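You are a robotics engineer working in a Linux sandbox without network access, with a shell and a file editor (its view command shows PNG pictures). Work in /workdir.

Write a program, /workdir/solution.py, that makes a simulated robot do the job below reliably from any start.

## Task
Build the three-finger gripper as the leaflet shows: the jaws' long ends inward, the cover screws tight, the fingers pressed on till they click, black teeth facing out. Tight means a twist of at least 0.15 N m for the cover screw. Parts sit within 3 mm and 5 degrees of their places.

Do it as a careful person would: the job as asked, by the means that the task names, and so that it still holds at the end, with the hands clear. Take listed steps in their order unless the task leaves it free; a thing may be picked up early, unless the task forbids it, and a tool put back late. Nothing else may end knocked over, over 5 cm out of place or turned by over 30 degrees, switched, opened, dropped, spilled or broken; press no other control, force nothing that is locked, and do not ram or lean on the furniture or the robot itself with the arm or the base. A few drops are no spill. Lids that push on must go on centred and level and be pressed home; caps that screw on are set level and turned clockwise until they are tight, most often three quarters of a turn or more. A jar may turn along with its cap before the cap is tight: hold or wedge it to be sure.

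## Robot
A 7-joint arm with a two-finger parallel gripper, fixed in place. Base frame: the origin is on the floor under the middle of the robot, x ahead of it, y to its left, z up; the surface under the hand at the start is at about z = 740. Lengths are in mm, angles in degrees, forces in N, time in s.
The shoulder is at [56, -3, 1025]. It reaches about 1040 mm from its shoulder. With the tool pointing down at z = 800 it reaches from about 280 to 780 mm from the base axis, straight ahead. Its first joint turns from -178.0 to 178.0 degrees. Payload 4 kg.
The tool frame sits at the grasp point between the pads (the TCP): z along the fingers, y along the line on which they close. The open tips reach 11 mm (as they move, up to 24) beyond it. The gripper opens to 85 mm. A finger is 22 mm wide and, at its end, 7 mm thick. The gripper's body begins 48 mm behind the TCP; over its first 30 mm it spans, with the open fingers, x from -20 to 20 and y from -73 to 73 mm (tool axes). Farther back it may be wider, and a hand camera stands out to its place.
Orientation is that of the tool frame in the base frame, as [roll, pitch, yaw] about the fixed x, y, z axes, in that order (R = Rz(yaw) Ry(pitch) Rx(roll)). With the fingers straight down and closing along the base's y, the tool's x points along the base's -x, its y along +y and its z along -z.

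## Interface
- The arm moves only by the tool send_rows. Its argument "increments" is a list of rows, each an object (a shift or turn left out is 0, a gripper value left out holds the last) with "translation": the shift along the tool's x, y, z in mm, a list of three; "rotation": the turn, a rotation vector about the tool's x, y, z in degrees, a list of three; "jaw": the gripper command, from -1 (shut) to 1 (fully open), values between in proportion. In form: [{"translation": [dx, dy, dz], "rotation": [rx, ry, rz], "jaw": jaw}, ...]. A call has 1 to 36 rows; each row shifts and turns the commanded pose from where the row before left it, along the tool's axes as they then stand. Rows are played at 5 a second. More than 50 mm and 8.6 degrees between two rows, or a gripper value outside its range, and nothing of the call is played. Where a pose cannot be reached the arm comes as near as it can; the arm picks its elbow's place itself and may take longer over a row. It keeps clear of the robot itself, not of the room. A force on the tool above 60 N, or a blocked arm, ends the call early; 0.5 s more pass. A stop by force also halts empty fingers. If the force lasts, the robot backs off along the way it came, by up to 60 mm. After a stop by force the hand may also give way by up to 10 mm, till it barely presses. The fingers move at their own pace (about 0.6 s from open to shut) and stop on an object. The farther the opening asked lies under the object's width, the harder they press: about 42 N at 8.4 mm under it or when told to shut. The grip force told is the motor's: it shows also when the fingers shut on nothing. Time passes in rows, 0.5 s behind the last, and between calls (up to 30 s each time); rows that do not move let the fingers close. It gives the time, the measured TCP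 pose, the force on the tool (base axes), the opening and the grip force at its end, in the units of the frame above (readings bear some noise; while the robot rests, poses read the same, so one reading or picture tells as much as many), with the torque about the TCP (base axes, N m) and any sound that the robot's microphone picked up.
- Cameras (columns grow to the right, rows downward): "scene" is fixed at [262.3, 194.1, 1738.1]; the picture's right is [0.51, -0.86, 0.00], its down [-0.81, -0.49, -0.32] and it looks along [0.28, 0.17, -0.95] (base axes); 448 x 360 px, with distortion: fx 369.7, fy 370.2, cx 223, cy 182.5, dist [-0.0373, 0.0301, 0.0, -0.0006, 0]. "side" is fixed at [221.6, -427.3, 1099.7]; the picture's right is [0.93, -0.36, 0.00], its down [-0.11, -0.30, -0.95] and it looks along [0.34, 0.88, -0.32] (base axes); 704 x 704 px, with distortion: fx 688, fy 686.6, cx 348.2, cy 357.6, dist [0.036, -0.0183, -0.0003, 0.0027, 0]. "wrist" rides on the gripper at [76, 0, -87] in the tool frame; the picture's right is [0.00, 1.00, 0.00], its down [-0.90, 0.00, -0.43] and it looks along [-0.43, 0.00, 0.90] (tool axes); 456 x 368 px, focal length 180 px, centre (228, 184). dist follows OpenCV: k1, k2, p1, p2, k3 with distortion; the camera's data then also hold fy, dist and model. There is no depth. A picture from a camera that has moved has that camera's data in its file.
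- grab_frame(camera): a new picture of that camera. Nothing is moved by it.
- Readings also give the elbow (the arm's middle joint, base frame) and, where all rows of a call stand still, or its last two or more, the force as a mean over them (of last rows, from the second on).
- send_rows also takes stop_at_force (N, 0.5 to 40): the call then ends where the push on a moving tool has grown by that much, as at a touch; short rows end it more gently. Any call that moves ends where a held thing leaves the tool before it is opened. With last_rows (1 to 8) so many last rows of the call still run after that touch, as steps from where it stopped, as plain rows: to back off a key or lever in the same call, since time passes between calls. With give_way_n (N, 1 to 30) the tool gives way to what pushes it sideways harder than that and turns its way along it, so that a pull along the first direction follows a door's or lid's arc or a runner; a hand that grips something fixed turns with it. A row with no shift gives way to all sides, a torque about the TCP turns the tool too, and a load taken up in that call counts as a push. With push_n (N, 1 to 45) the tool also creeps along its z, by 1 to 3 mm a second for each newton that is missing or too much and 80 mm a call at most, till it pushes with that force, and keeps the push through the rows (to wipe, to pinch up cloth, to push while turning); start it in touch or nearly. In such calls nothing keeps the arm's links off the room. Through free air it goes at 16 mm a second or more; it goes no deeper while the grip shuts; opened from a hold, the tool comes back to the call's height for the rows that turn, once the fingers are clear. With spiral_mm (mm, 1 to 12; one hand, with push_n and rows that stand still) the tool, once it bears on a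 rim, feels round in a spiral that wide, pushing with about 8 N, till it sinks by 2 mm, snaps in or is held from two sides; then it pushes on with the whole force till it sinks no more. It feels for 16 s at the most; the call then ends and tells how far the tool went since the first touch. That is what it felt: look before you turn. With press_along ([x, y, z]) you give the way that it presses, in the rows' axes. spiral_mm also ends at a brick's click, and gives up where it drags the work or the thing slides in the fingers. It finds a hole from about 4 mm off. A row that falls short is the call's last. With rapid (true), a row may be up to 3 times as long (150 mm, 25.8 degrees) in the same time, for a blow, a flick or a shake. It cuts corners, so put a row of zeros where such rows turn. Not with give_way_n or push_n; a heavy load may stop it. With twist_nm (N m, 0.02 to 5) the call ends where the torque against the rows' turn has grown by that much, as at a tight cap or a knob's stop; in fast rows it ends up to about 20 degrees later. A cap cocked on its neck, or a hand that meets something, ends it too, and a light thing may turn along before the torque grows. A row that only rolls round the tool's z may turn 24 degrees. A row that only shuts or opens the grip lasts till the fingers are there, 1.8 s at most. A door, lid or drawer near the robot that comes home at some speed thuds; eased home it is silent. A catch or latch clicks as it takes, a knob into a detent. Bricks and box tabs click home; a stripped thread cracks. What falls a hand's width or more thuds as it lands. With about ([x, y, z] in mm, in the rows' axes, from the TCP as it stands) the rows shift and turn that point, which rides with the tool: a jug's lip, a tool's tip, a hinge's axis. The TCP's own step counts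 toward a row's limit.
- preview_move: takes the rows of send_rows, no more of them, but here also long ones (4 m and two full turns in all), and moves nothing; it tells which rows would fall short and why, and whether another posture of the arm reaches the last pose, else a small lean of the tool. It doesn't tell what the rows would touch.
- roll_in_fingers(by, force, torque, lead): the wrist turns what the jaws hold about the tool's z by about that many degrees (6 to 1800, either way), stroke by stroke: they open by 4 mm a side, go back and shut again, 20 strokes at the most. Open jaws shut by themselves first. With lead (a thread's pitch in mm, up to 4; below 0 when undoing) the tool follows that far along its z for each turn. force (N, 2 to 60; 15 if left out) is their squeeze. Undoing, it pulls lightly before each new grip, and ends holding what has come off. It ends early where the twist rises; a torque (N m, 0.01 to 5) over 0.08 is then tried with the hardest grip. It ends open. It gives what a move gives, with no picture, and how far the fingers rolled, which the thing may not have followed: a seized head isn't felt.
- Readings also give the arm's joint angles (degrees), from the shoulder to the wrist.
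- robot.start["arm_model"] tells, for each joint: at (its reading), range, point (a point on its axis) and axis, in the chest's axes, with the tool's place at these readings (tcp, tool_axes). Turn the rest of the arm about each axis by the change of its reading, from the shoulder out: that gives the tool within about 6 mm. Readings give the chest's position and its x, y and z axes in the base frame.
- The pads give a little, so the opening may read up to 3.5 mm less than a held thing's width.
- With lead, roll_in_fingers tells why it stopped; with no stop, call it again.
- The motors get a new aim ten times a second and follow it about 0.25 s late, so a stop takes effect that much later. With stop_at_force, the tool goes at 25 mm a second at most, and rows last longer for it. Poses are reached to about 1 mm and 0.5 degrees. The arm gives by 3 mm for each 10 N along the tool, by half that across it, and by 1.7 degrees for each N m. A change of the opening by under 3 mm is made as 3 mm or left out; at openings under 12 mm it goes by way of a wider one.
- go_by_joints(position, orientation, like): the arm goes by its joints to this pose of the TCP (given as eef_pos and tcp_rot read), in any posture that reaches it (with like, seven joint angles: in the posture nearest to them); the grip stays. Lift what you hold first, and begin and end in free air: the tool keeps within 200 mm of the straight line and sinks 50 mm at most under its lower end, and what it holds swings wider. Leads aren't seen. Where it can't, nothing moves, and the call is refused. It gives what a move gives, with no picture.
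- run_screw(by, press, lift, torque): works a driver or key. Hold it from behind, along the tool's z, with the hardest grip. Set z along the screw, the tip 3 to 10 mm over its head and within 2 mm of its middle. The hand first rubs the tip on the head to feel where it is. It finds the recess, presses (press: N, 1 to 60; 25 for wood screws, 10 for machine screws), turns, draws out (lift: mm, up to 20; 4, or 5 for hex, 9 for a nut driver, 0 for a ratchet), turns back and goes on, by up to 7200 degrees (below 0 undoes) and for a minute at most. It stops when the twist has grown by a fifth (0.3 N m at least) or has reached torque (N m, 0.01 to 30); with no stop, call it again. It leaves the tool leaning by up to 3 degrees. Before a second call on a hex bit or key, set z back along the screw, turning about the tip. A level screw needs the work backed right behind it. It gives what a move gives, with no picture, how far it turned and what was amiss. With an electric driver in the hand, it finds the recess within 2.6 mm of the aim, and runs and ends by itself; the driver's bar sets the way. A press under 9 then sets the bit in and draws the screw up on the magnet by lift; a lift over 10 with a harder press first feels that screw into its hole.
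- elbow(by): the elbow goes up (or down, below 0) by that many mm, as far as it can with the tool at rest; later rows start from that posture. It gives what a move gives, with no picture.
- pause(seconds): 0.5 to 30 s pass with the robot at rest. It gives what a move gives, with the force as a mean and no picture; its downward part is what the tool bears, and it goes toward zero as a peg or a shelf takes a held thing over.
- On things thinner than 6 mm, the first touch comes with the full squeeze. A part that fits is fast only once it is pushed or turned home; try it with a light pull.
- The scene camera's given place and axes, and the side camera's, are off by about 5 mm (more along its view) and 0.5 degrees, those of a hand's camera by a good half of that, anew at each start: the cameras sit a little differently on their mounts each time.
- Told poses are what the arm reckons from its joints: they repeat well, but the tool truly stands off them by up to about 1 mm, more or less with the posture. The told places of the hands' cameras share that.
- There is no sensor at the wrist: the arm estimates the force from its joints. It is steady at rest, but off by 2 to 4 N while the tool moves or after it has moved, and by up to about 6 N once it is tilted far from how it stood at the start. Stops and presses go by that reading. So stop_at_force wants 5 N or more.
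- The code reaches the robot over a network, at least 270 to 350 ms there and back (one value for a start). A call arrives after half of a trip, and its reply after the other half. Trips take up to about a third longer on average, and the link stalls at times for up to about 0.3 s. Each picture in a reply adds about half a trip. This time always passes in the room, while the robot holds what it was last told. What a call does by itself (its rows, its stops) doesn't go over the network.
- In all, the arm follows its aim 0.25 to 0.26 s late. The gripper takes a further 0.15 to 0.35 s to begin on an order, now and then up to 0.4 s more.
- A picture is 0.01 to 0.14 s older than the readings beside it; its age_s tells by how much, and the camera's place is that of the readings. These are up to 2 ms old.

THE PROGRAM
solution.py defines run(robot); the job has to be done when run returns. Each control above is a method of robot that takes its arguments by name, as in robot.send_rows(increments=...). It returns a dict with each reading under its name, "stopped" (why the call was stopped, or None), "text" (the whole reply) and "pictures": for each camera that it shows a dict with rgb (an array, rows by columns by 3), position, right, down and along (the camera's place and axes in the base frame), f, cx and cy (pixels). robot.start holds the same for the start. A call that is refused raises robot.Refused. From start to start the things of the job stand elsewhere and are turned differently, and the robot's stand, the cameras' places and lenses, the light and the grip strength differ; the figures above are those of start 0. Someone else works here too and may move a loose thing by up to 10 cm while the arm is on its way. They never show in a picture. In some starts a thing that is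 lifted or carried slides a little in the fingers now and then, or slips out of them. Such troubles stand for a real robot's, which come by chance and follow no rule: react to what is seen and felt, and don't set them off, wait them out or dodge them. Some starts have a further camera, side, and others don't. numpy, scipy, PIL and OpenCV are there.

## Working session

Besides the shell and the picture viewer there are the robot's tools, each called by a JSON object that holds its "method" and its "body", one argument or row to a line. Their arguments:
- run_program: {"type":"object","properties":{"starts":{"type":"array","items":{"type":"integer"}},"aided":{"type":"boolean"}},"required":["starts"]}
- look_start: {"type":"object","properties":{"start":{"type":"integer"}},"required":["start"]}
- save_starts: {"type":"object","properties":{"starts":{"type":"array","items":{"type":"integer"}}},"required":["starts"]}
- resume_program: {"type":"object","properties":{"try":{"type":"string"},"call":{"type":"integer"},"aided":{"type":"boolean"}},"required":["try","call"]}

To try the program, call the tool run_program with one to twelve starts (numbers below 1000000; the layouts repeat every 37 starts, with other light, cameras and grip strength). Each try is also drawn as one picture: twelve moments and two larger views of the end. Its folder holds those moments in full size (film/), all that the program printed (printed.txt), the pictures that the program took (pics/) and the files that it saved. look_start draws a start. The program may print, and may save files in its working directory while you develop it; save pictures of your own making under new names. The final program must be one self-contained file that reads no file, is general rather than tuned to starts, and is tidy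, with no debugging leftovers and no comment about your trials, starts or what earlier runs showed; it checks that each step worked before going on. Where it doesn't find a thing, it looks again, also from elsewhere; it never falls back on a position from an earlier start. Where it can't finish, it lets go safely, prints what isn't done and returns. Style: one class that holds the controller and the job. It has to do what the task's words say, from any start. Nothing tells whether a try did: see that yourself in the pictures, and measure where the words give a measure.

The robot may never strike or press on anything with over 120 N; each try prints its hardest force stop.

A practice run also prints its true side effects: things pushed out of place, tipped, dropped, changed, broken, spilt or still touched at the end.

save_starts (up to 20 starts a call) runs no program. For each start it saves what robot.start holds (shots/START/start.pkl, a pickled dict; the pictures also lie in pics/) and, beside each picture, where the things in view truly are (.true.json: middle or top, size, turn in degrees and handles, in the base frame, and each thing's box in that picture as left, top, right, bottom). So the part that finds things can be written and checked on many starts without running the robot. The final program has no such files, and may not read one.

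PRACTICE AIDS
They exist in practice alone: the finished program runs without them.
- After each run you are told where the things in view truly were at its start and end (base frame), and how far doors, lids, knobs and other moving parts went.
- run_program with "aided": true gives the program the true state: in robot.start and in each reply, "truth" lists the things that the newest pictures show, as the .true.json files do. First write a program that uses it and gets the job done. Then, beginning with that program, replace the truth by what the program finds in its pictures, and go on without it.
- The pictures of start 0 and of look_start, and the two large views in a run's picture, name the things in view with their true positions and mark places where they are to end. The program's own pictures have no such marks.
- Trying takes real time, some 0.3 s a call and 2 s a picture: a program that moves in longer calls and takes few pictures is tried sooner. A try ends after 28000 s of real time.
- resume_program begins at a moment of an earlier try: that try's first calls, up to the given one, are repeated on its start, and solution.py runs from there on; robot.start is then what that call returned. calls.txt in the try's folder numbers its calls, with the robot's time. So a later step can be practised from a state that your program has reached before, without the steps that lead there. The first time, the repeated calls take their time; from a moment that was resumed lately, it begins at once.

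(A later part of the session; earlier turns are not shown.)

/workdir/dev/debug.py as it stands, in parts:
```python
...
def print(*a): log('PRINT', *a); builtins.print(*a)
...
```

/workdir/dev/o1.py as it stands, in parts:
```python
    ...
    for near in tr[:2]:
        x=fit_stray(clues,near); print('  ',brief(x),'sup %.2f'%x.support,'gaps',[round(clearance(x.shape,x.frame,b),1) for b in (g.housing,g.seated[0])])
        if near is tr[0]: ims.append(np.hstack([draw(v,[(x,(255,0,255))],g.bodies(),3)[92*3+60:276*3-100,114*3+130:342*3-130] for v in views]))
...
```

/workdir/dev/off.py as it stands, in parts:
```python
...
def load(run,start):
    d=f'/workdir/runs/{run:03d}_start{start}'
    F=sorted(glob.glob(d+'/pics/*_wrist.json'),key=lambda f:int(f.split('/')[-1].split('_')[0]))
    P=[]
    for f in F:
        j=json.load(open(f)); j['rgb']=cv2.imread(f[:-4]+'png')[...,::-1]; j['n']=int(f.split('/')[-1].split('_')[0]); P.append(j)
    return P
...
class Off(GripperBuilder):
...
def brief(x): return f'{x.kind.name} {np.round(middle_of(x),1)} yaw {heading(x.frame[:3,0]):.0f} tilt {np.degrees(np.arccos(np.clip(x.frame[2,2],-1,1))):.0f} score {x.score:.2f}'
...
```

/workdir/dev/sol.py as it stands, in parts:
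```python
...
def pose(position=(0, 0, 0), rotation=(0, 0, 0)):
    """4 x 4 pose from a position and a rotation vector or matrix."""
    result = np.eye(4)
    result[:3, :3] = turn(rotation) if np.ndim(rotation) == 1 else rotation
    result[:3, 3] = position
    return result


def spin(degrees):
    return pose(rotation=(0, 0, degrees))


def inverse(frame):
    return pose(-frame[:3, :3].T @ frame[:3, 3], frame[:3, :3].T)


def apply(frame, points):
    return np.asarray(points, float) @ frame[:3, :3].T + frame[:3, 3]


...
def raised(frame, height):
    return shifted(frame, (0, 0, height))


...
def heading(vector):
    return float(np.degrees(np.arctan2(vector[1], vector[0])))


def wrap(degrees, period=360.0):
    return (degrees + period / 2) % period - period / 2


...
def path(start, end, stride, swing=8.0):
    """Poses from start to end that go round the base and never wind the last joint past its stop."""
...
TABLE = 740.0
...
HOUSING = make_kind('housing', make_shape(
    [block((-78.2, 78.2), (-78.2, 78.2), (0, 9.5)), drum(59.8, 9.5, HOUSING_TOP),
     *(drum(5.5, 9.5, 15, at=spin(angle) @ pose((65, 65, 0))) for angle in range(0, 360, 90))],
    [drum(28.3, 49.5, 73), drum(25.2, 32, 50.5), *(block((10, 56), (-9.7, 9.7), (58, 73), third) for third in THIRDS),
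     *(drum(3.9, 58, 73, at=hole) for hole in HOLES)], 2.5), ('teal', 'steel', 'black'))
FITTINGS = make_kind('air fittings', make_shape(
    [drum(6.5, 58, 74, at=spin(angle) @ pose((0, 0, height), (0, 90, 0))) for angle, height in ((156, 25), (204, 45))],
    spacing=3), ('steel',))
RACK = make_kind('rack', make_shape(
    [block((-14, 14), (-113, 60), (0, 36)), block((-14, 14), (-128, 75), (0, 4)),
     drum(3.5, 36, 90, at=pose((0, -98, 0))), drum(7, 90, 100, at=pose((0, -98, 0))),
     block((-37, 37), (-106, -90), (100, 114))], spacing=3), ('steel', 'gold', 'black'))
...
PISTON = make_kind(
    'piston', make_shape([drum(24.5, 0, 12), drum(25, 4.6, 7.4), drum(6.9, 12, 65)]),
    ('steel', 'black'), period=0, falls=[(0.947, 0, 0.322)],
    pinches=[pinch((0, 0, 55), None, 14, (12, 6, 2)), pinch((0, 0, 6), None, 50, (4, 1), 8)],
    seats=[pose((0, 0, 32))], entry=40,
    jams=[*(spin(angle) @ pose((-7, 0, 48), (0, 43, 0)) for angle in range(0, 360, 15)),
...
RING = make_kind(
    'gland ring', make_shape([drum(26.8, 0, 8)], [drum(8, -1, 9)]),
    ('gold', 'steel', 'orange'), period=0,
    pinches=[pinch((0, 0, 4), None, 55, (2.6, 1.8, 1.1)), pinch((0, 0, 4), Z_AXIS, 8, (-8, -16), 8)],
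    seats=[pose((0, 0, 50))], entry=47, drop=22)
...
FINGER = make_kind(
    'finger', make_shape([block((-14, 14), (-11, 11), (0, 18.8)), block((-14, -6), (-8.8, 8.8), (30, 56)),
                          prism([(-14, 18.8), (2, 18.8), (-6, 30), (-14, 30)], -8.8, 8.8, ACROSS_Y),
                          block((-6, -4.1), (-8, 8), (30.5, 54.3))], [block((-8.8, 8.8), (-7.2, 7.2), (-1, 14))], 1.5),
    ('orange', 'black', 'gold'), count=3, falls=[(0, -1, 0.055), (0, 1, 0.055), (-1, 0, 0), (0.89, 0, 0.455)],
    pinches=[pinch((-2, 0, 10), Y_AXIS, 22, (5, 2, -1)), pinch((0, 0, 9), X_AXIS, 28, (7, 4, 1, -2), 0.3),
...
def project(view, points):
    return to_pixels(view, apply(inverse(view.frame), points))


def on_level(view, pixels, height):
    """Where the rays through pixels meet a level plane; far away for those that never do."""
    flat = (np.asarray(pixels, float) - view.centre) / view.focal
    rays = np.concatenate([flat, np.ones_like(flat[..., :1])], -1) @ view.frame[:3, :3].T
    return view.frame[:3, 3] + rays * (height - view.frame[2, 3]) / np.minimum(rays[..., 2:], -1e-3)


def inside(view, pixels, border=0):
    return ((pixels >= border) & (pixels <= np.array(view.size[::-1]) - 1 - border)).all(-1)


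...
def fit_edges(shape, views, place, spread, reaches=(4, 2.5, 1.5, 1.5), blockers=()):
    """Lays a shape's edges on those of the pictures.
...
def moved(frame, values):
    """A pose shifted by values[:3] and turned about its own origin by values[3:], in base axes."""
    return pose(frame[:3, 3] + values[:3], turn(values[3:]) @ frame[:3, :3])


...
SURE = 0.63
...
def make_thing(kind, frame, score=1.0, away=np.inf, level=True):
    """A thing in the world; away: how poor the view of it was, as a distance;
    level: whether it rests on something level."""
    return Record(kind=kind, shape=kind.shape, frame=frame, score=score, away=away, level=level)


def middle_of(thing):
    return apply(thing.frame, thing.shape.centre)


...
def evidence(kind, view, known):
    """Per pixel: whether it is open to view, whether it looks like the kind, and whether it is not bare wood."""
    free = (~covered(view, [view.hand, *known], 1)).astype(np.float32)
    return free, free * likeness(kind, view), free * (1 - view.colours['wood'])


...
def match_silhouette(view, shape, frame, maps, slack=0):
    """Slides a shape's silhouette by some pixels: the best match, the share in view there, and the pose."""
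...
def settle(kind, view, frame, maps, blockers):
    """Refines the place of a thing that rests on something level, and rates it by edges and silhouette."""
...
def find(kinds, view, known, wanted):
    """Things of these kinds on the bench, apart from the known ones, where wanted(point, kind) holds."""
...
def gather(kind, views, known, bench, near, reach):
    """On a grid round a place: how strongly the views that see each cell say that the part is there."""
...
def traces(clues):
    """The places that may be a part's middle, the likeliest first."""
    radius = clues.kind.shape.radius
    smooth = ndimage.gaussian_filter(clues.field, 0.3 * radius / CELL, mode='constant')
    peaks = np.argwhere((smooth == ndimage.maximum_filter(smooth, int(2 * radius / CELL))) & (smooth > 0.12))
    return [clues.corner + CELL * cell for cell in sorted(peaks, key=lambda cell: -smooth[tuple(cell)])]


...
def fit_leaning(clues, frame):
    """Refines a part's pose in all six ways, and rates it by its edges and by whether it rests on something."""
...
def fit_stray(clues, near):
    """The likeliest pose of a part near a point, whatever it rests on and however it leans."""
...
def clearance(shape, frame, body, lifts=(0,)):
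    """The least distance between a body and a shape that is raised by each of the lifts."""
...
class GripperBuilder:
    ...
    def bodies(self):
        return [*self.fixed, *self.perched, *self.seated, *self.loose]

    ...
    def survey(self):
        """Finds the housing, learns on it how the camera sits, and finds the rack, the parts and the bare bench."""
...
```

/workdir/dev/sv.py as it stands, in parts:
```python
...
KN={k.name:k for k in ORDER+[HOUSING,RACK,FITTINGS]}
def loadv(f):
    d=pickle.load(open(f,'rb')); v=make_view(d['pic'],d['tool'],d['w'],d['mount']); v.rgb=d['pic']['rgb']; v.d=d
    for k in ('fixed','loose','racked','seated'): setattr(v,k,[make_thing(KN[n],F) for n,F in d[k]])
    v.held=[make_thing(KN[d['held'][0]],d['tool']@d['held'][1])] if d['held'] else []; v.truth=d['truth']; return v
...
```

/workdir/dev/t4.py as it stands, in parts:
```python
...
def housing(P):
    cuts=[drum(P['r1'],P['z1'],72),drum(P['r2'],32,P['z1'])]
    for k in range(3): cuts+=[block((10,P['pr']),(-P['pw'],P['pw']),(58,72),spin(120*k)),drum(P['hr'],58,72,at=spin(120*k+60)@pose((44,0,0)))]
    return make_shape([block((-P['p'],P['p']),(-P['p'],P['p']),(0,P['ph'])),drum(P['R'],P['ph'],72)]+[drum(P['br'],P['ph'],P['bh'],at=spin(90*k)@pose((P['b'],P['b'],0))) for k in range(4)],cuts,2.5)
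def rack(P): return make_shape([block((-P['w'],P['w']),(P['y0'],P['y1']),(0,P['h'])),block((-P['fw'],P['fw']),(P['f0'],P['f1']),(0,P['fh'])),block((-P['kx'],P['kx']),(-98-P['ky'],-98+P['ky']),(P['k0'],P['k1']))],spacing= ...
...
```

View /workdir/view/o1.png

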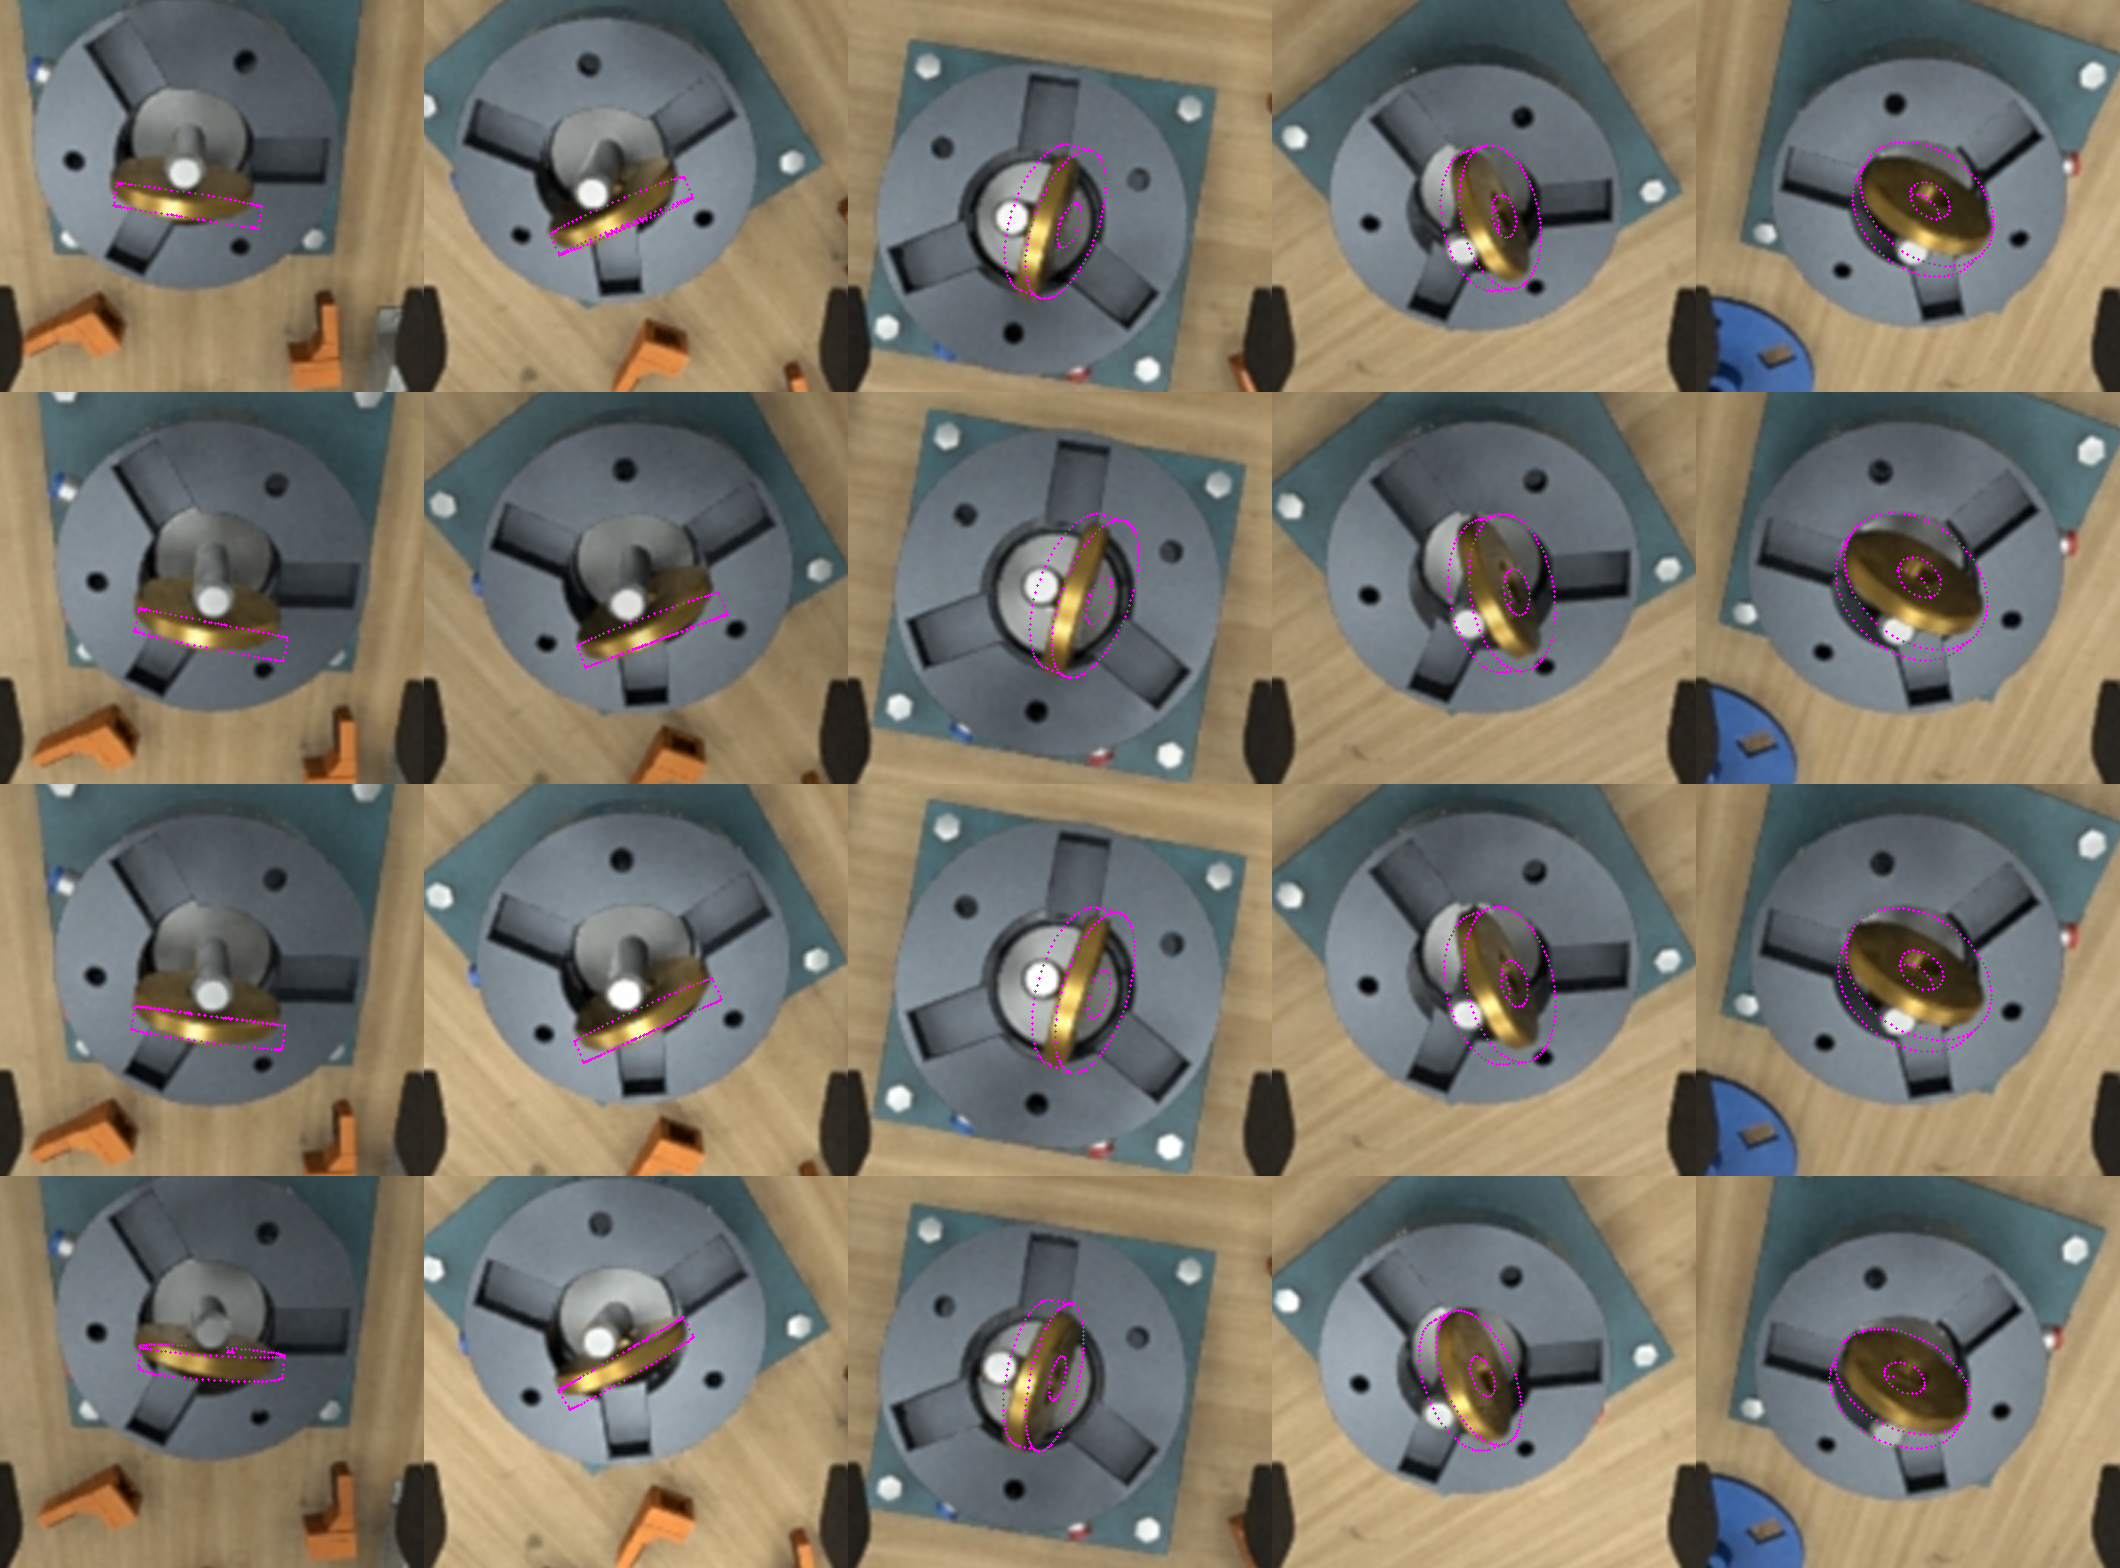

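```bash
cd /workdir/dev; export OMP_NUM_THREADS=1; cat debug.py; cat stress.py; cat sv.py | head -40; cat full.py; cat build.py
```

```text
import pickle, time, traceback, builtins
np.set_printoptions(precision=1, suppress=True, linewidth=200)
_log = open('log.txt', 'w')
def log(*a): _log.write(' '.join(map(str, a)) + '\n'); _log.flush()
def print(*a): log('PRINT', *a); builtins.print(*a)
class Spy:
    def __init__(s, robot): s.r = robot; s.start = robot.start; s.Refused = robot.Refused; s.n = 0; s.truth = None; s.pic = None
    def __getattr__(s, name):
        def call(**kw):
            s.n += 1
            try: r = getattr(s.r, name)(**kw)
            except s.Refused as e: log('REFUSED', name, e); raise
            if r.get('truth'): s.truth = r['truth']
            if name == 'grab_frame': s.pic = r['pictures']['wrist']; return r
            t = pose(r['eef_pos'], Rotation.from_euler('xyz', r['tcp_rot'], degrees=True).as_matrix())
            rows = kw.get('increments', [])
            extra = {k: v for k, v in r.items() if not k.startswith('stopped') and k not in ('mean force', 'text', 't', 'eef_pos', 'tcp_rot', 'ft_force', 'wrist_torque', 'grip_width', 'gripper_force', 'joint angles', 'elbow', "joints allow a turn about the tool's z of", 'chest position', 'chest axes', 'pictures', 'truth')}
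            log(f"   #{s.n} t{r['t']:.0f} {name[:4]}{len(rows)}", {k: v for k, v in kw.items() if k not in ('increments', 'press_along', 'like', 'position', 'orientation')} or '', np.array(r['eef_pos']), polar(t)[3:], 'F', np.array(r['ft_force']), 'w', r['grip_width'], 'q', np.array(r['joint angles']).round()[[2, 3, 5, 6]], str(r.get('stopped') or '')[:60], extra or '')
            return r
        return call
def brief(x): return f"{x.kind.name}@{middle_of(x)} y{heading(x.frame[:3, 0]):.0f} tilt{np.degrees(np.arccos(np.clip(x.frame[2, 2], -1, 1))):.0f}"
class Debug(GripperBuilder):
    shots = 0
    def truly(s, kind, point):
        word = kind.name.split()[-1]; T = [t for t in (s.robot.truth or []) if t['name'].split()[-1] == word]
        if not T: return 'no truth'
        t = min(T, key=lambda t: np.linalg.norm(np.subtract(t['centre'], point))); return f"true {t['centre']} y{t['yaw']} tilt{t['tilt']} err{np.subtract(point, t['centre'])}"
    def look(s):
        v = super().look(); s.shots += 1; v.number = s.shots
        pack = lambda L: [(x.kind.name, x.frame) for x in L if hasattr(x, 'kind')]
        pickle.dump(dict(pic=s.robot.pic, tool=s.tool, w=s.opening, mount=s.mount, truth=s.robot.truth, fixed=pack(s.fixed), loose=pack(s.loose), racked=pack(s.perched), seated=pack(s.seated), held=s.held and (s.held.kind.name, s.held.grip), call=s.robot.n), open(f'v{s.shots:03d}.pkl', 'wb'))
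        log('  look', s.shots); return v
    def observe(s, view, reach=340):
        t = time.process_time(); shown = super().observe(view, reach)
        log(f'  observe {view.number} {time.process_time() - t:.1f}s', [f'{x.kind.name[:4]} {x.score:.2f}' for x in shown], 'loose', len(s.loose)); return shown
    def refit(s, thing, view, spread):
        f = super().refit(thing, view, spread); log('  refit', thing.kind.name, f.values, f'sup {f.support:.2f} len {f.length:.0f}'); return f
    def fit_grip(s, view, axes, spread, slide=0):
        r = super().fit_grip(view, axes, spread, slide); s.sups = getattr(s, 'sups', []) + [f'{r.support:.2f}']; return r
    def tell_grip(s, word, old):
        x = make_thing(s.held.kind, s.tool @ s.held.grip); p = s.held.hold.point
        log(f'  grip {word} sup', ' '.join(s.sups), 'shift', apply(s.held.grip, p) - apply(old, p), 'turn', turn_vector(s.held.grip @ inverse(old)), brief(x), s.truly(x.kind, middle_of(x))); s.sups = []
    def check_grip(s):
        old = s.held.grip
        try: return super().check_grip()
        finally:
            if s.held: s.tell_grip('check', old)
    def survey(s):
        super().survey(); log('SURVEY housing', s.housing.frame[:3, 3], heading(s.housing.frame[:3, 0]), 'mount', s.mount[:3, 3], turn_vector(s.mount), 'rack', (inverse(s.housing.frame) @ s.fixed[2].frame)[:3, 3])
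        for x in s.loose: log('   ', brief(x), f'{x.score:.2f} {x.away:.0f}')
        pickle.dump(vars(s.bench), open('bench.dat', 'wb'))
    def pick(s, p):
        log(f'PICK {brief(p.thing)} score {p.thing.score:.2f} {p.end} price {p.price:.1f} w{p.hold.width}/{p.opening}/{p.release} pick', polar(p.pick), 'place', polar(p.goal @ inverse(p.grip)), s.truly(p.thing.kind, middle_of(p.thing))); ok = super().pick(p); s.tell_grip('pick', p.grip) if ok else log('PICK FAILED'); return ok
    def insert(s, p): log('INSERT', s.held.kind.name, p.goal[:3, 3], 'tool', (p.goal @ inverse(s.held.grip))[:3, 3]); return super().insert(p)
    def set_down(s, *a): log('SET DOWN'); return super().set_down(*a)
    def search(s, k): log('SEARCH', k.name); return super().search(k)
    def recover(s): log('RECOVER'); return super().recover()
    def touch(s, *a): h = super().touch(*a); log('FEEL', round(h, 1)); return h
    def free_up(s, x): log('FREE UP', brief(x), x.level); return super().free_up(x)
    def examine(s, k, p, known):
        log('EXAMINE', k.name, p); x = super().examine(k, p, known); log('EXAMINED', f'{brief(x)} {x.score:.2f} ' + s.truly(k, middle_of(x))); return x
    def tighten(s, x):
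        log('TIGHTEN')
        if SKIP: return s.tight.append(x)
        return super().tighten(x)
_fit_stray = fit_stray
def fit_stray(clues, near): x = _fit_stray(clues, near); log('  stray', near, brief(x), f'{x.score:.2f}'); return x
def run(robot):
    g = Debug(Spy(robot))
    try: g.run()
    except Exception: log(traceback.format_exc()); builtins.print(traceback.format_exc()[-500:])
    log('CPU', time.process_time())
class Stress(Debug):
    armed = False
    def __init__(s, robot):
        s.rng = np.random.default_rng(int(np.asarray(robot.start['pictures']['wrist']['rgb'], float).sum()) % 100000 + SEED); s.count = {}; super().__init__(robot)
    def pick(s, p):
        ok = super().pick(p); k = p.thing.kind
        s.armed = ok and s.count.get(k.name, 0) < (k.count + 1) // 2 and s.rng.random() < (0.6 if p.end == 'seated' else 0.15) * (0.4 if k is COVER else 1)
        return ok
    def send(s, rows, **o):
        if s.armed and s.held and len(rows) > 8 and not o:
            s.armed = False; kind = s.held.kind; s.count[kind.name] = s.count.get(kind.name, 0) + 1
            k = int(s.rng.uniform(0.3, 1) * (len(rows) - 2)); s.held = None; s.squeeze = min(85, s.opening + 16)
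            rows = rows[:k + 4] + [{}] * 3; rows[k] = dict(rows[k], jaw=2 * s.squeeze / 85 - 1); super().send(rows)
            s.lost, s.last_place = kind, s.tool[:3, 3]; log('TESTDROP', kind.name, apply(inverse(s.housing.frame), s.tool[:3, 3]))
            raise RuntimeError('test drop')
        return super().send(rows, **o)
SEED = 1
def run(robot):
    g = Stress(Spy(robot))
    try: g.run()
    except Exception: log(traceback.format_exc()); builtins.print(traceback.format_exc()[-500:])
    log('CPU', time.process_time())
"""sv.py cols scale [c<box>] run:shot ... : saved looks with the beliefs drawn in"""
from data import *
KN={k.name:k for k in ORDER+[HOUSING,RACK,FITTINGS]}
def loadv(f):
    d=pickle.load(open(f,'rb')); v=make_view(d['pic'],d['tool'],d['w'],d['mount']); v.rgb=d['pic']['rgb']; v.d=d
    for k in ('fixed','loose','racked','seated'): setattr(v,k,[make_thing(KN[n],F) for n,F in d[k]])
    v.held=[make_thing(KN[d['held'][0]],d['tool']@d['held'][1])] if d['held'] else []; v.truth=d['truth']; return v
def path_of(a):
    r,n=a.split(':'); r,s=r.split('/'); return f'/workdir/runs/{int(r):03d}_start{s}/v{int(n):03d}.pkl'
if __name__=='__main__':
    ims=[]; box=None; plain=False; sc=float(sys.argv[2])
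    for a in sys.argv[3:]:
        if a[0]=='c': box=int(a[1:]); continue
        if a=='plain': plain=True; continue
        v=loadv(path_of(a)); B=[] if plain else v.held+v.fixed+v.loose+v.racked+v.seated
        im=overlay(v,B,3)
        if box: im=im[3*max(0,190-box//2):3*(190+box//2),3*(228-box//2):3*(228+box//2)]
        ims.append(label(cv2.resize(im,None,fx=sc/3,fy=sc/3,interpolation=cv2.INTER_AREA),a))
    tile(ims,int(sys.argv[1]))
SKIP = False
import sys, glob
parts = sorted(glob.glob('/workdir/src/*.py'))
text = '\n\n'.join(open(p).read().rstrip('\n') + '\n' for p in parts)
open('/workdir/dev/sol.py', 'w').write(text)
for tail in sys.argv[1:]: text += '\n\n' + open(tail).read()
open('/workdir/solution.py', 'w').write(text)
print(text.count('\n'), 'lines')
```

```bash
cd /workdir/dev; export OMP_NUM_THREADS=1; cat > o3.py <<'E'
from sv import *
import glob,collections
def fit(thing,frame,views,blockers,spread=(1,1,1,1,1,1)):
    def place(values,_): return moved(frame@pose(thing.shape.centre),values)@pose(-thing.shape.centre)
    return fit_edges(thing.shape,views,place,spread,(3.5,2.5,1.5,1.5),blockers)
R=collections.defaultdict(list)
for d in sorted(glob.glob(f'/workdir/runs/0{sys.argv[1]}_start*')):
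    for f in sorted(glob.glob(d+'/v*.pkl')):
        D=pickle.load(open(f,'rb'))
        if not D['seated'] or D['held']: continue
        c=D['seated'][-1][1][:3,3]; t=D['tool']@pose((76,0,-87))
        if np.linalg.norm(t[:3,3]-c)>240: continue
        v=loadv(f); x=v.seated[-1]
        if not inside(v,project(v,middle_of(x)),60): continue
        B=v.fixed+v.seated[:-1]+v.racked
        a=fit(x,x.frame,[v],B)
        if a.length<25: continue
        flip=x.frame@pose(x.shape.centre)@(spin(180) if x.kind.period else pose(rotation=(180,0,0)))@pose(-x.shape.centre)
        if x.kind is FINGER: flip=x.frame@spin(180)
        b=fit(x,flip,[v],B); c=fit(x,raised(x.frame,6),[v],B)
        R[x.kind.name].append((a.support,b.support,c.support,a.length,np.linalg.norm(a.values[:3]),np.linalg.norm(a.values[3:]),f[14:]))
for k,L in R.items():
    A=np.array([l[:6] for l in L]); print(k,len(L))
    for n,col in zip(('sup','flip','up','len','shift','turn'),A.T): print('   ',n,np.percentile(col,(0,5,25,50,75,95,100)).round(2))
    print('    sup-flip',np.percentile(A[:,0]-A[:,1],(0,5,25,50)).round(2),[l[6] for l in sorted(L)[:3]])
E
(python3 o3.py 29 > /tmp/o3.txt 2>&1 &); python3 o3.py 30; cat /tmp/o3.txt
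```

```text
gland ring 38
    sup [0.53 0.59 0.67 0.74 0.83 0.91 0.93]
    flip [0.54 0.59 0.67 0.75 0.84 0.91 0.93]
    up [0.11 0.29 0.44 0.52 0.59 0.71 0.79]
    len [ 34.76  49.37 123.6  149.03 188.14 226.01 254.88]
    shift [0.21 0.28 0.41 0.59 0.74 1.02 1.42]
    turn [0.01 0.03 0.09 0.16 0.25 0.43 0.58]
    sup-flip [-0.11 -0.02 -0.    0.  ] ['030_start99/v038.pkl', '030_start99/v037.pkl', '030_start92/v046.pkl']
cone 26
    sup [0.48 0.53 0.57 0.66 0.71 0.85 0.87]
    flip [0.26 0.29 0.35 0.41 0.5  0.6  0.62]
    up [0.15 0.18 0.25 0.52 0.61 0.71 0.74]
    len [ 38.41  81.14 277.45 308.74 385.03 439.97 448.24]
    shift [0.14 0.35 0.65 0.87 1.09 1.62 1.78]
    turn [0.04 0.12 0.27 0.59 0.8  1.28 1.63]
    sup-flip [0.03 0.07 0.17 0.22] ['030_start99/v059.pkl', '030_start99/v072.pkl', '030_start35/v038.pkl']
jaw 52
    sup [0.3  0.56 0.73 0.82 0.85 0.88 0.9 ]
    flip [0.14 0.3  0.41 0.5  0.56 0.7  0.85]
    up [0.24 0.28 0.53 0.66 0.73 0.76 0.79]
    len [ 69.76 151.41 184.57 200.93 266.01 321.61 351.08]
    shift [0.17 0.23 0.36 0.56 0.76 1.07 1.22]
    turn [0.13 0.15 0.22 0.31 0.52 1.23 1.39]
    sup-flip [-0.2   0.15  0.25  0.3 ] ['030_start92/v077.pkl', '030_start92/v078.pkl', '030_start92/v079.pkl']
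cover 65
    sup [0.58 0.62 0.67 0.7  0.74 0.78 0.83]
    flip [0.38 0.42 0.49 0.51 0.54 0.62 0.76]
    up [0.27 0.31 0.37 0.57 0.67 0.71 0.78]
    len [ 162.33  244.28  611.74  737.76  793.48  919.07 1005.68]
    shift [0.21 0.38 0.6  0.83 1.02 1.26 1.37]
    turn [0.08 0.09 0.22 0.33 0.53 1.44 1.7 ]
    sup-flip [0.05 0.08 0.16 0.19] ['030_start92/v100.pkl', '030_start14/v282.pkl', '030_start14/v290.pkl']
screw 61
    sup [0.48 0.54 0.62 0.7  0.78 0.86 0.88]
    flip [0.22 0.25 0.33 0.37 0.5  0.75 0.88]
    up [0.16 0.27 0.34 0.41 0.51 0.8  0.85]
    len [ 27.87  73.63  86.5   95.66 122.34 168.2  171.87]
    shift [0.05 0.11 0.25 0.37 0.48 0.68 0.78]
    turn [0.01 0.02 0.05 0.07 0.1  0.16 0.39]
    sup-flip [-0.14  0.05  0.19  0.27] ['030_start83/v114.pkl', '030_start99/v127.pkl', '030_start92/v125.pkl']
piston 11
    sup [0.69 0.75 0.83 0.84 0.88 0.9  0.92]
    flip [0.1  0.12 0.16 0.18 0.18 0.34 0.45]
    up [0.52 0.53 0.58 0.64 0.7  0.8  0.84]
    len [ 67.49  99.33 188.07 253.83 296.98 327.3  332.5 ]
    shift [0.2  0.21 0.25 0.41 0.5  0.82 0.86]
    turn [0.02 0.04 0.56 0.87 1.2  1.51 1.52]
    sup-flip [0.39 0.45 0.63 0.7 ] ['030_start86/v029.pkl', '030_start15/v039.pkl', '030_start92/v029.pkl']
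finger 9
    sup [0.67 0.69 0.73 0.74 0.82 0.86 0.89]
    flip [0.28 0.28 0.29 0.43 0.47 0.7  0.84]
    up [0.59 0.6  0.62 0.66 0.66 0.73 0.75]
    len [ 38.39 141.72 322.44 344.54 369.5  385.99 390.67]
    shift [0.23 0.36 0.68 0.73 0.94 1.09 1.13]
    turn [0.18 0.22 0.34 0.38 0.6  0.66 0.69]
    sup-flip [0.05 0.12 0.24 0.31] ['030_start92/v142.pkl', '030_start86/v138.pkl', '030_start86/v140.pkl']
screw 25
    sup [0.48 0.5  0.55 0.63 0.67 0.69 0.73]
    flip [0.25 0.27 0.31 0.34 0.36 0.42 0.44]
    up [0.26 0.28 0.32 0.35 0.38 0.5  0.53]
    len [ 60.26  69.93  78.51 106.75 122.23 126.56 126.9 ]
    shift [0.06 0.11 0.18 0.26 0.34 0.52 0.65]
    turn [0.02 0.03 0.05 0.07 0.08 0.11 0.12]
    sup-flip [0.14 0.17 0.22 0.26] ['029_start71/v050.pkl', '029_start54/v047.pkl', '029_start38/v043.pkl']
finger 6
    sup [0.34 0.4  0.56 0.57 0.64 0.69 0.7 ]
    flip [0.23 0.23 0.25 0.31 0.33 0.41 0.43]
    up [0.21 0.21 0.27 0.42 0.46 0.6  0.64]
    len [ 74.96 147.96 376.93 452.83 547.99 569.06 570.63]
    shift [0.42 0.51 0.78 0.93 1.09 1.6  1.76]
    turn [0.14 0.22 0.49 0.59 0.77 1.18 1.3 ]
    sup-flip [0.03 0.06 0.16 0.3 ] ['029_start38/v058.pkl', '029_start38/v052.pkl', '029_start38/v059.pkl']
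gland ring 1
    sup [0.83 0.83 0.83 0.83 0.83 0.83 0.83]
    flip [0.83 0.83 0.83 0.83 0.83 0.83 0.83]
    up [0.34 0.34 0.34 0.34 0.34 0.34 0.34]
    len [166.82 166.82 166.82 166.82 166.82 166.82 166.82]
    shift [1.05 1.05 1.05 1.05 1.05 1.05 1.05]
    turn [0.21 0.21 0.21 0.21 0.21 0.21 0.21]
    sup-flip [-0. -0. -0. -0.] ['029_start41/v021.pkl']
jaw 3
    sup [0.68 0.68 0.69 0.7  0.75 0.79 0.8 ]
    flip [0.3  0.31 0.36 0.42 0.45 0.47 0.48]
    up [0.38 0.38 0.4  0.43 0.58 0.7  0.73]
    len [170.31 183.55 236.5  302.69 322.17 337.75 341.65]
    shift [0.33 0.38 0.56 0.78 0.87 0.95 0.97]
    turn [0.12 0.2  0.5  0.88 0.89 0.89 0.89]
    sup-flip [0.29 0.29 0.31 0.32] ['029_start41/v045.pkl', '029_start50/v024.pkl', '029_start43/v025.pkl']
```

```bash
cd /workdir/dev; export OMP_NUM_THREADS=1; cat > o4.py <<'E'
from off import *
import time,pickle,sol,os
P=load(42,113); g=Off(P)
if os.path.exists('/tmp/g113.pkl'): g.mount,h,r,b=pickle.load(open('/tmp/g113.pkl','rb')); g.housing=make_thing(HOUSING,h); g.fixed=[g.housing,make_thing(FITTINGS,h),make_thing(RACK,r)]; g.bench=Record(**b)
else: g.survey(); pickle.dump((g.mount,g.housing.frame,g.rack.frame,vars(g.bench)),open('/tmp/g113.pkl','wb'))
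g.loose=[]
g.seated=[make_thing(PISTON,g.housing.frame@PISTON.seats[0])]
N=[p['n'] for p in P]
def clues_at(n):
    k=N.index(n); return gather(RING,[g.v(n) for n in N[k:k+5]],g.bodies(),g.bench,apply(g.housing.frame,(0,0,80)),45+RING.shape.radius)
if __name__=='__main__':
  for n in (109,288,314):
    clues=clues_at(n); t=time.time()
    F=[fit_leaning(clues,g.housing.frame@spin(a)@pose((r,0,z),(0,tilt,0))@pose((0,0,-4))) for a in range(-135,-70,15) for r,z,tilt in ((8,78,85),(8,78,72))]
    for x in sorted(F,key=lambda x:-x.score)[:4]: print(n,brief(x),'sup %.2f'%x.support,'gaps',[round(float(clearance(x.shape,x.frame,b)),1) for b in (g.housing,g.seated[0])])
    print(time.time()-t)
E
python3 o4.py; ls s*.py; head -50 s7.py; head -40 s6.py
```

```text
109 gland ring [573.4  93.3 819. ] yaw -98 tilt 85 score 0.48 sup 0.56 gaps [-0.1, -4.5]
109 gland ring [573.4  93.3 819. ] yaw -98 tilt 86 score 0.47 sup 0.56 gaps [-0.1, -4.5]
109 gland ring [573.   91.3 819.5] yaw -107 tilt 67 score 0.24 sup 0.33 gaps [-1.9, -4.6]
109 gland ring [570.2  90.9 815.3] yaw -114 tilt 70 score 0.23 sup 0.28 gaps [-2.6, -3.0]
1.4648685455322266
288 gland ring [573.4  90.4 819.8] yaw -98 tilt 69 score 0.40 sup 0.47 gaps [-1.5, -3.7]
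288 gland ring [573.4  91.8 818.6] yaw -103 tilt 90 score 0.38 sup 0.41 gaps [-0.4, -2.6]
288 gland ring [573.4  91.  818.8] yaw -102 tilt 69 score 0.36 sup 0.44 gaps [-1.7, -4.2]
288 gland ring [572.5  94.  816. ] yaw -114 tilt 90 score 0.25 sup 0.33 gaps [-0.5, -4.4]
1.4275727272033691
314 gland ring [573.7  91.2 817.5] yaw -101 tilt 68 score 0.31 sup 0.40 gaps [-2.0, -4.5]
314 gland ring [573.7  91.  817.6] yaw -100 tilt 68 score 0.30 sup 0.39 gaps [-2.1, -4.4]
314 gland ring [573.7  92.2 817.8] yaw -102 tilt 88 score 0.30 sup 0.35 gaps [-0.9, -3.4]
314 gland ring [573.9  92.4 817.2] yaw -96 tilt 88 score 0.26 sup 0.33 gaps [-0.3, -3.7]
1.4237689971923828
s1.py
s2.py
s3.py
s4.py
s5.py
s6.py
s7.py
show.py
skip.py
slips.py
sol.py
solution_031.py
stats.py
stress.py
sv.py
import sol,re
src=open('/workdir/runs/028_start10/solution.py').read()
i=src.index('def unexpected('); j=src.index('def gather(')
exec(src[i:j],vars(sol))
from s6 import *
if __name__=='__main__':
    for r in Pool(2).imap(job,[12,15,17,21,30,32,33,38,46,51,52]): print(*r,flush=True)
from s2 import *
def extra(run,first,kind):
    V=[loadv(f'{run}/v{first+n:03d}.pkl') for n in range(5)]; v=V[0]; bench=Record(**pickle.load(open(f'{run}/bench.dat','rb')))
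    known=v.fixed+v.seated+v.racked+[x for x in v.loose]; word=kind.name.split()[-1]
    t=[t for t in V[1].truth if t['name'].split()[-1]==word and t['tilt']>10][0]
    return kind,V,known,bench,t,v
X={100:('/workdir/runs/023_start13',85,COVER),101:('/workdir/runs/023_start31',132,JAW),102:('/workdir/runs/023_start11',124,SCREW)}
def job(n):
    kind,V,known,bench,t,v=extra(*X[n]) if n in X else setup(CASES[n]); t0=time.time(); c=np.array(t['centre'])
    clues=gather(kind,V,known,bench,c,45+kind.shape.radius); F=[fit_stray(clues,p) for p in traces(clues)[:2]]
    if not F: return n,kind.name,False,0,'no trace'
    x=max(F,key=lambda x:x.score)
    return n,kind.name,bool(good(x,t)),round(x.score,2),f"off {np.linalg.norm(middle_of(x)-c):.1f} t{tilt(x.frame):.0f}/{t['tilt']} other {[round(y.score,2) for y in F if y is not x]} {time.time()-t0:.0f}s"
if __name__=='__main__':
    R=[]
    for r in Pool(2).imap(job,eval(sys.argv[1])):
        R.append(r)
        if not r[2] or r[3]<0.56 or r[0]>=100: print(*r,flush=True)
    print(sum(r[2] for r in R),'of',len(R))
```

```bash
cd /workdir/dev; export OMP_NUM_THREADS=1; cat > o5.py <<'E'
from o4 import *
for n in (109,168,288,314):
    clues=clues_at(n); near=traces(clues)[0]
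    for dz in (12,20,28):
        t=time.time(); x=fit_stray(clues,near-(0,0,dz)); print(n,dz,brief(x),'sup %.2f'%x.support,round(time.time()-t,1),flush=True)
E
python3 o5.py; sed -n 1,40p s2.py
```

```text
109 12 gland ring [573.4  93.3 819.1] yaw -98 tilt 85 score 0.44 sup 0.56 6.4
109 20 gland ring [573.4  93.3 819.1] yaw -98 tilt 85 score 0.43 sup 0.56 6.5
109 28 gland ring [573.4  93.3 819.1] yaw -98 tilt 85 score 0.42 sup 0.56 6.4
168 12 gland ring [573.3  93.4 819.2] yaw -98 tilt 85 score 0.45 sup 0.55 6.2
168 20 gland ring [573.3  93.4 819.2] yaw -98 tilt 85 score 0.44 sup 0.55 6.8
168 28 gland ring [573.3  93.4 819.2] yaw -98 tilt 85 score 0.44 sup 0.55 7.2
288 12 gland ring [573.6  95.4 817. ] yaw -102 tilt 81 score 0.45 sup 0.62 6.3
288 20 gland ring [573.6  95.4 817.1] yaw -102 tilt 81 score 0.42 sup 0.62 6.3
288 28 gland ring [573.6  95.4 817.1] yaw -102 tilt 81 score 0.42 sup 0.63 7.6
314 12 gland ring [573.7  95.5 815.9] yaw -101 tilt 81 score 0.42 sup 0.60 6.9
314 20 gland ring [573.7  95.5 815.9] yaw -101 tilt 81 score 0.38 sup 0.60 7.4
314 28 gland ring [573.2 100.  797.4] yaw 115 tilt 2 score 0.38 sup 0.46 6.8
from sv import *
import time
from multiprocessing import Pool
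CASES=[(r.rsplit('/',1)[0],i,c) for r in sorted(glob.glob('/workdir/runs/022_*/cases.dat')) for i,c in enumerate(pickle.load(open(r,'rb')))]
def setup(case,nums=range(4,9)):
    run,i,c=case; V=[loadv(f'{run}/v{c["first"]+n:03d}.pkl') for n in nums]; v=loadv(f'{run}/v{c["first"]:03d}.pkl')
    bench=Record(**pickle.load(open(f'{run}/bench.dat','rb')))
    known=v.fixed+[make_thing(FITTINGS,v.fixed[0].frame)]+v.seated+v.racked+v.loose
    return KN[c['kind']],V,known,bench,c['truth'],v
def tilt(f): return np.degrees(np.arccos(np.clip(f[2,2],-1,1)))
def good(x,t):
    k=x.kind; dt=abs(tilt(x.frame)-t['tilt'])
    if k is RING: dt=min(dt,abs(180-tilt(x.frame)-t['tilt']))
    dy=abs(wrap(heading(x.frame[:3,0])-t['yaw']+30*(k is COVER),k.period)) if k.period and abs(x.frame[2,0])<0.8 else 0
    return np.linalg.norm(middle_of(x)-t['centre'])<2.8 and dt<7 and dy<10
def name(case): return f"{case[0].split('start')[1]}/{case[1]} {case[2]['kind'][:4]}"
def job(n):
    case=CASES[n]; kind,V,known,bench,t,v=setup(case); t0=time.time()
    c=np.array(t['centre']); H=v.fixed[0].frame[:3,3]; rank=None
    if np.abs(c-H)[:2].max()<140:
        P=traces(gather(kind,setup(case,range(4))[1],known,bench,H,150)); rank=([i for i,p in enumerate(P) if np.linalg.norm(p-c)<kind.shape.radius]+[99])[0]
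    clues=gather(kind,V,known,bench,c,30+kind.shape.radius); P=traces(clues) or [c+99]; p=min(P,key=lambda p:np.linalg.norm(p-c))
    F=fit_stray(clues,p)
    return dict(n=n,name=name(case),t=t,off=np.linalg.norm(p-c),strength=-1 if rank is None else rank,time=time.time()-t0,F=[dict(frame=x.frame,support=x.support,match=x.match,sunk=x.sunk,good=good(x,t)) for x in F])
if __name__=='__main__':
    R=Pool(2).map(job,eval(sys.argv[1]) if len(sys.argv)>1 else range(len(CASES)),1); pickle.dump(R,open('s2.pkl','wb'))
```

```bash
cd /workdir/dev; export OMP_NUM_THREADS=1; cat > o6.py <<'E'
"""orientation errors of find() on close views"""
from sv import *
import sol,time
from multiprocessing import Pool
def tilt(f): return np.degrees(np.arccos(np.clip(f[2,2],-1,1)))
def variants(kind, view, pixel, slack, maps, blockers):
    guesses = []
    for rest in kind.rests:
        foot = on_level(view, pixel, TABLE + apply(rest, kind.shape.centre)[2]) * (1, 1, 0) + (0, 0, TABLE)
        for angle in range(0, (kind.period or 1) if abs(rest[2, 2]) > 0.99 else 360, 15):
            guesses.append(match_silhouette(view, kind.shape, pose(foot) @ spin(angle) @ rest, maps, slack))
    guesses.sort(key=lambda guess: -guess[0])
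    good = [(i,frame) for i,(match, in_view, frame) in enumerate(guesses[:24]) if match > max(0.4, guesses[0][0] - 0.12) and in_view > 0.5]
    fits = [(i,settle(kind, view, frame, maps, blockers)) for i,frame in good]
    out={n:max([x for i,x in fits if i<n], key=lambda thing: thing.score, default=None) for n in (8,16,24)}
    for n in (8,16):
        b=out[n]
        if b: m=pose(middle_of(b)); out[f'{n}h']=max(b,settle(kind,view,m@spin(180)@inverse(m)@b.frame,maps,blockers),key=lambda x:x.score)
        else: out[f'{n}h']=None
    return out
def job(f):
    D=pickle.load(open(f,'rb'))
    if D['held'] or not D['truth'] or not D['fixed']: return []
    eye=(D['tool']@pose((76,0,-87)))[:3,3]; out=[]
    T=[t for t in D['truth'] if t['name'].split()[-1] in('jaw','finger') and t['centre'][2]<770 and np.linalg.norm(eye-t['centre'])<215]
    if not T: return []
    v=loadv(f); known=v.fixed+v.seated+v.racked
    for t in T:
        kind=KN[t['name'].split()[-1]]; c=np.array(t['centre']); px=project(v,c)
        if not inside(v,px,40): continue
        maps=evidence(kind,v,known); size=kind.shape.radius*v.focal/apply(inverse(v.frame),c)[2]
        R=variants(kind,v,px,int(0.6*size),maps,known)
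        if not R[24] or R[24].in_view<0.7 or R[24].score<0.55 or np.linalg.norm(middle_of(R[24])-c)>12: continue
        def ok(x): return bool(x) and np.linalg.norm(middle_of(x)-c)<5 and abs(tilt(x.frame)-t['tilt'])<10 and (abs(x.frame[2,0])>0.8 or abs(wrap(heading(x.frame[:3,0])-t['yaw']))<12)
        out.append((f[14:],kind.name,t['tilt'],{k:(ok(x),round(x.score,2) if x else 0) for k,x in R.items()}))
    return out
if __name__=='__main__':
    F=sorted(glob.glob('/workdir/runs/029_*/v*.pkl')+glob.glob('/workdir/runs/025_*/v*.pkl')+glob.glob('/workdir/runs/030_*/v*.pkl')[::3])
    R=[r for L in Pool(2).imap(job,F,8) for r in L]
    for k in R[0][3]: print(k,sum(not r[3][k][0] for r in R),'wrong of',len(R),' sure wrong',sum(not r[3][k][0] and r[3][k][1]>SURE for r in R))
    for r in R:
        if any(not a and b>SURE for a,b in r[3].values()): print(r)
E
time timeout 560 python3 o6.py
```

```text
8 8 wrong of 481  sure wrong 4
16 6 wrong of 481  sure wrong 2
24 5 wrong of 481  sure wrong 2
8h 8 wrong of 481  sure wrong 4
16h 6 wrong of 481  sure wrong 2
('025_start20/v049.pkl', 'jaw', 31, {8: (np.False_, np.float32(0.66)), 16: (np.False_, np.float32(0.66)), 24: (np.False_, np.float32(0.66)), '8h': (np.False_, np.float32(0.71)), '16h': (np.False_, np.float32(0.71))})
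('025_start20/v050.pkl', 'jaw', 31, {8: (np.False_, np.float32(0.69)), 16: (np.False_, np.float32(0.69)), 24: (np.False_, np.float32(0.69)), '8h': (np.False_, np.float32(0.69)), '16h': (np.False_, np.float32(0.69))})
('025_start9/v020.pkl', 'jaw', 0, {8: (np.False_, np.float32(0.71)), 16: (True, np.float32(0.83)), 24: (True, np.float32(0.83)), '8h': (np.False_, np.float32(0.71)), '16h': (True, np.float32(0.83))})
('030_start83/v045.pkl', 'jaw', 0, {8: (np.False_, np.float32(0.71)), 16: (True, np.float32(0.76)), 24: (True, np.float32(0.76)), '8h': (np.False_, np.float32(0.71)), '16h': (True, np.float32(0.76))})
real	1m55.267s
user	3m33.367s
sys	0m10.156s
```

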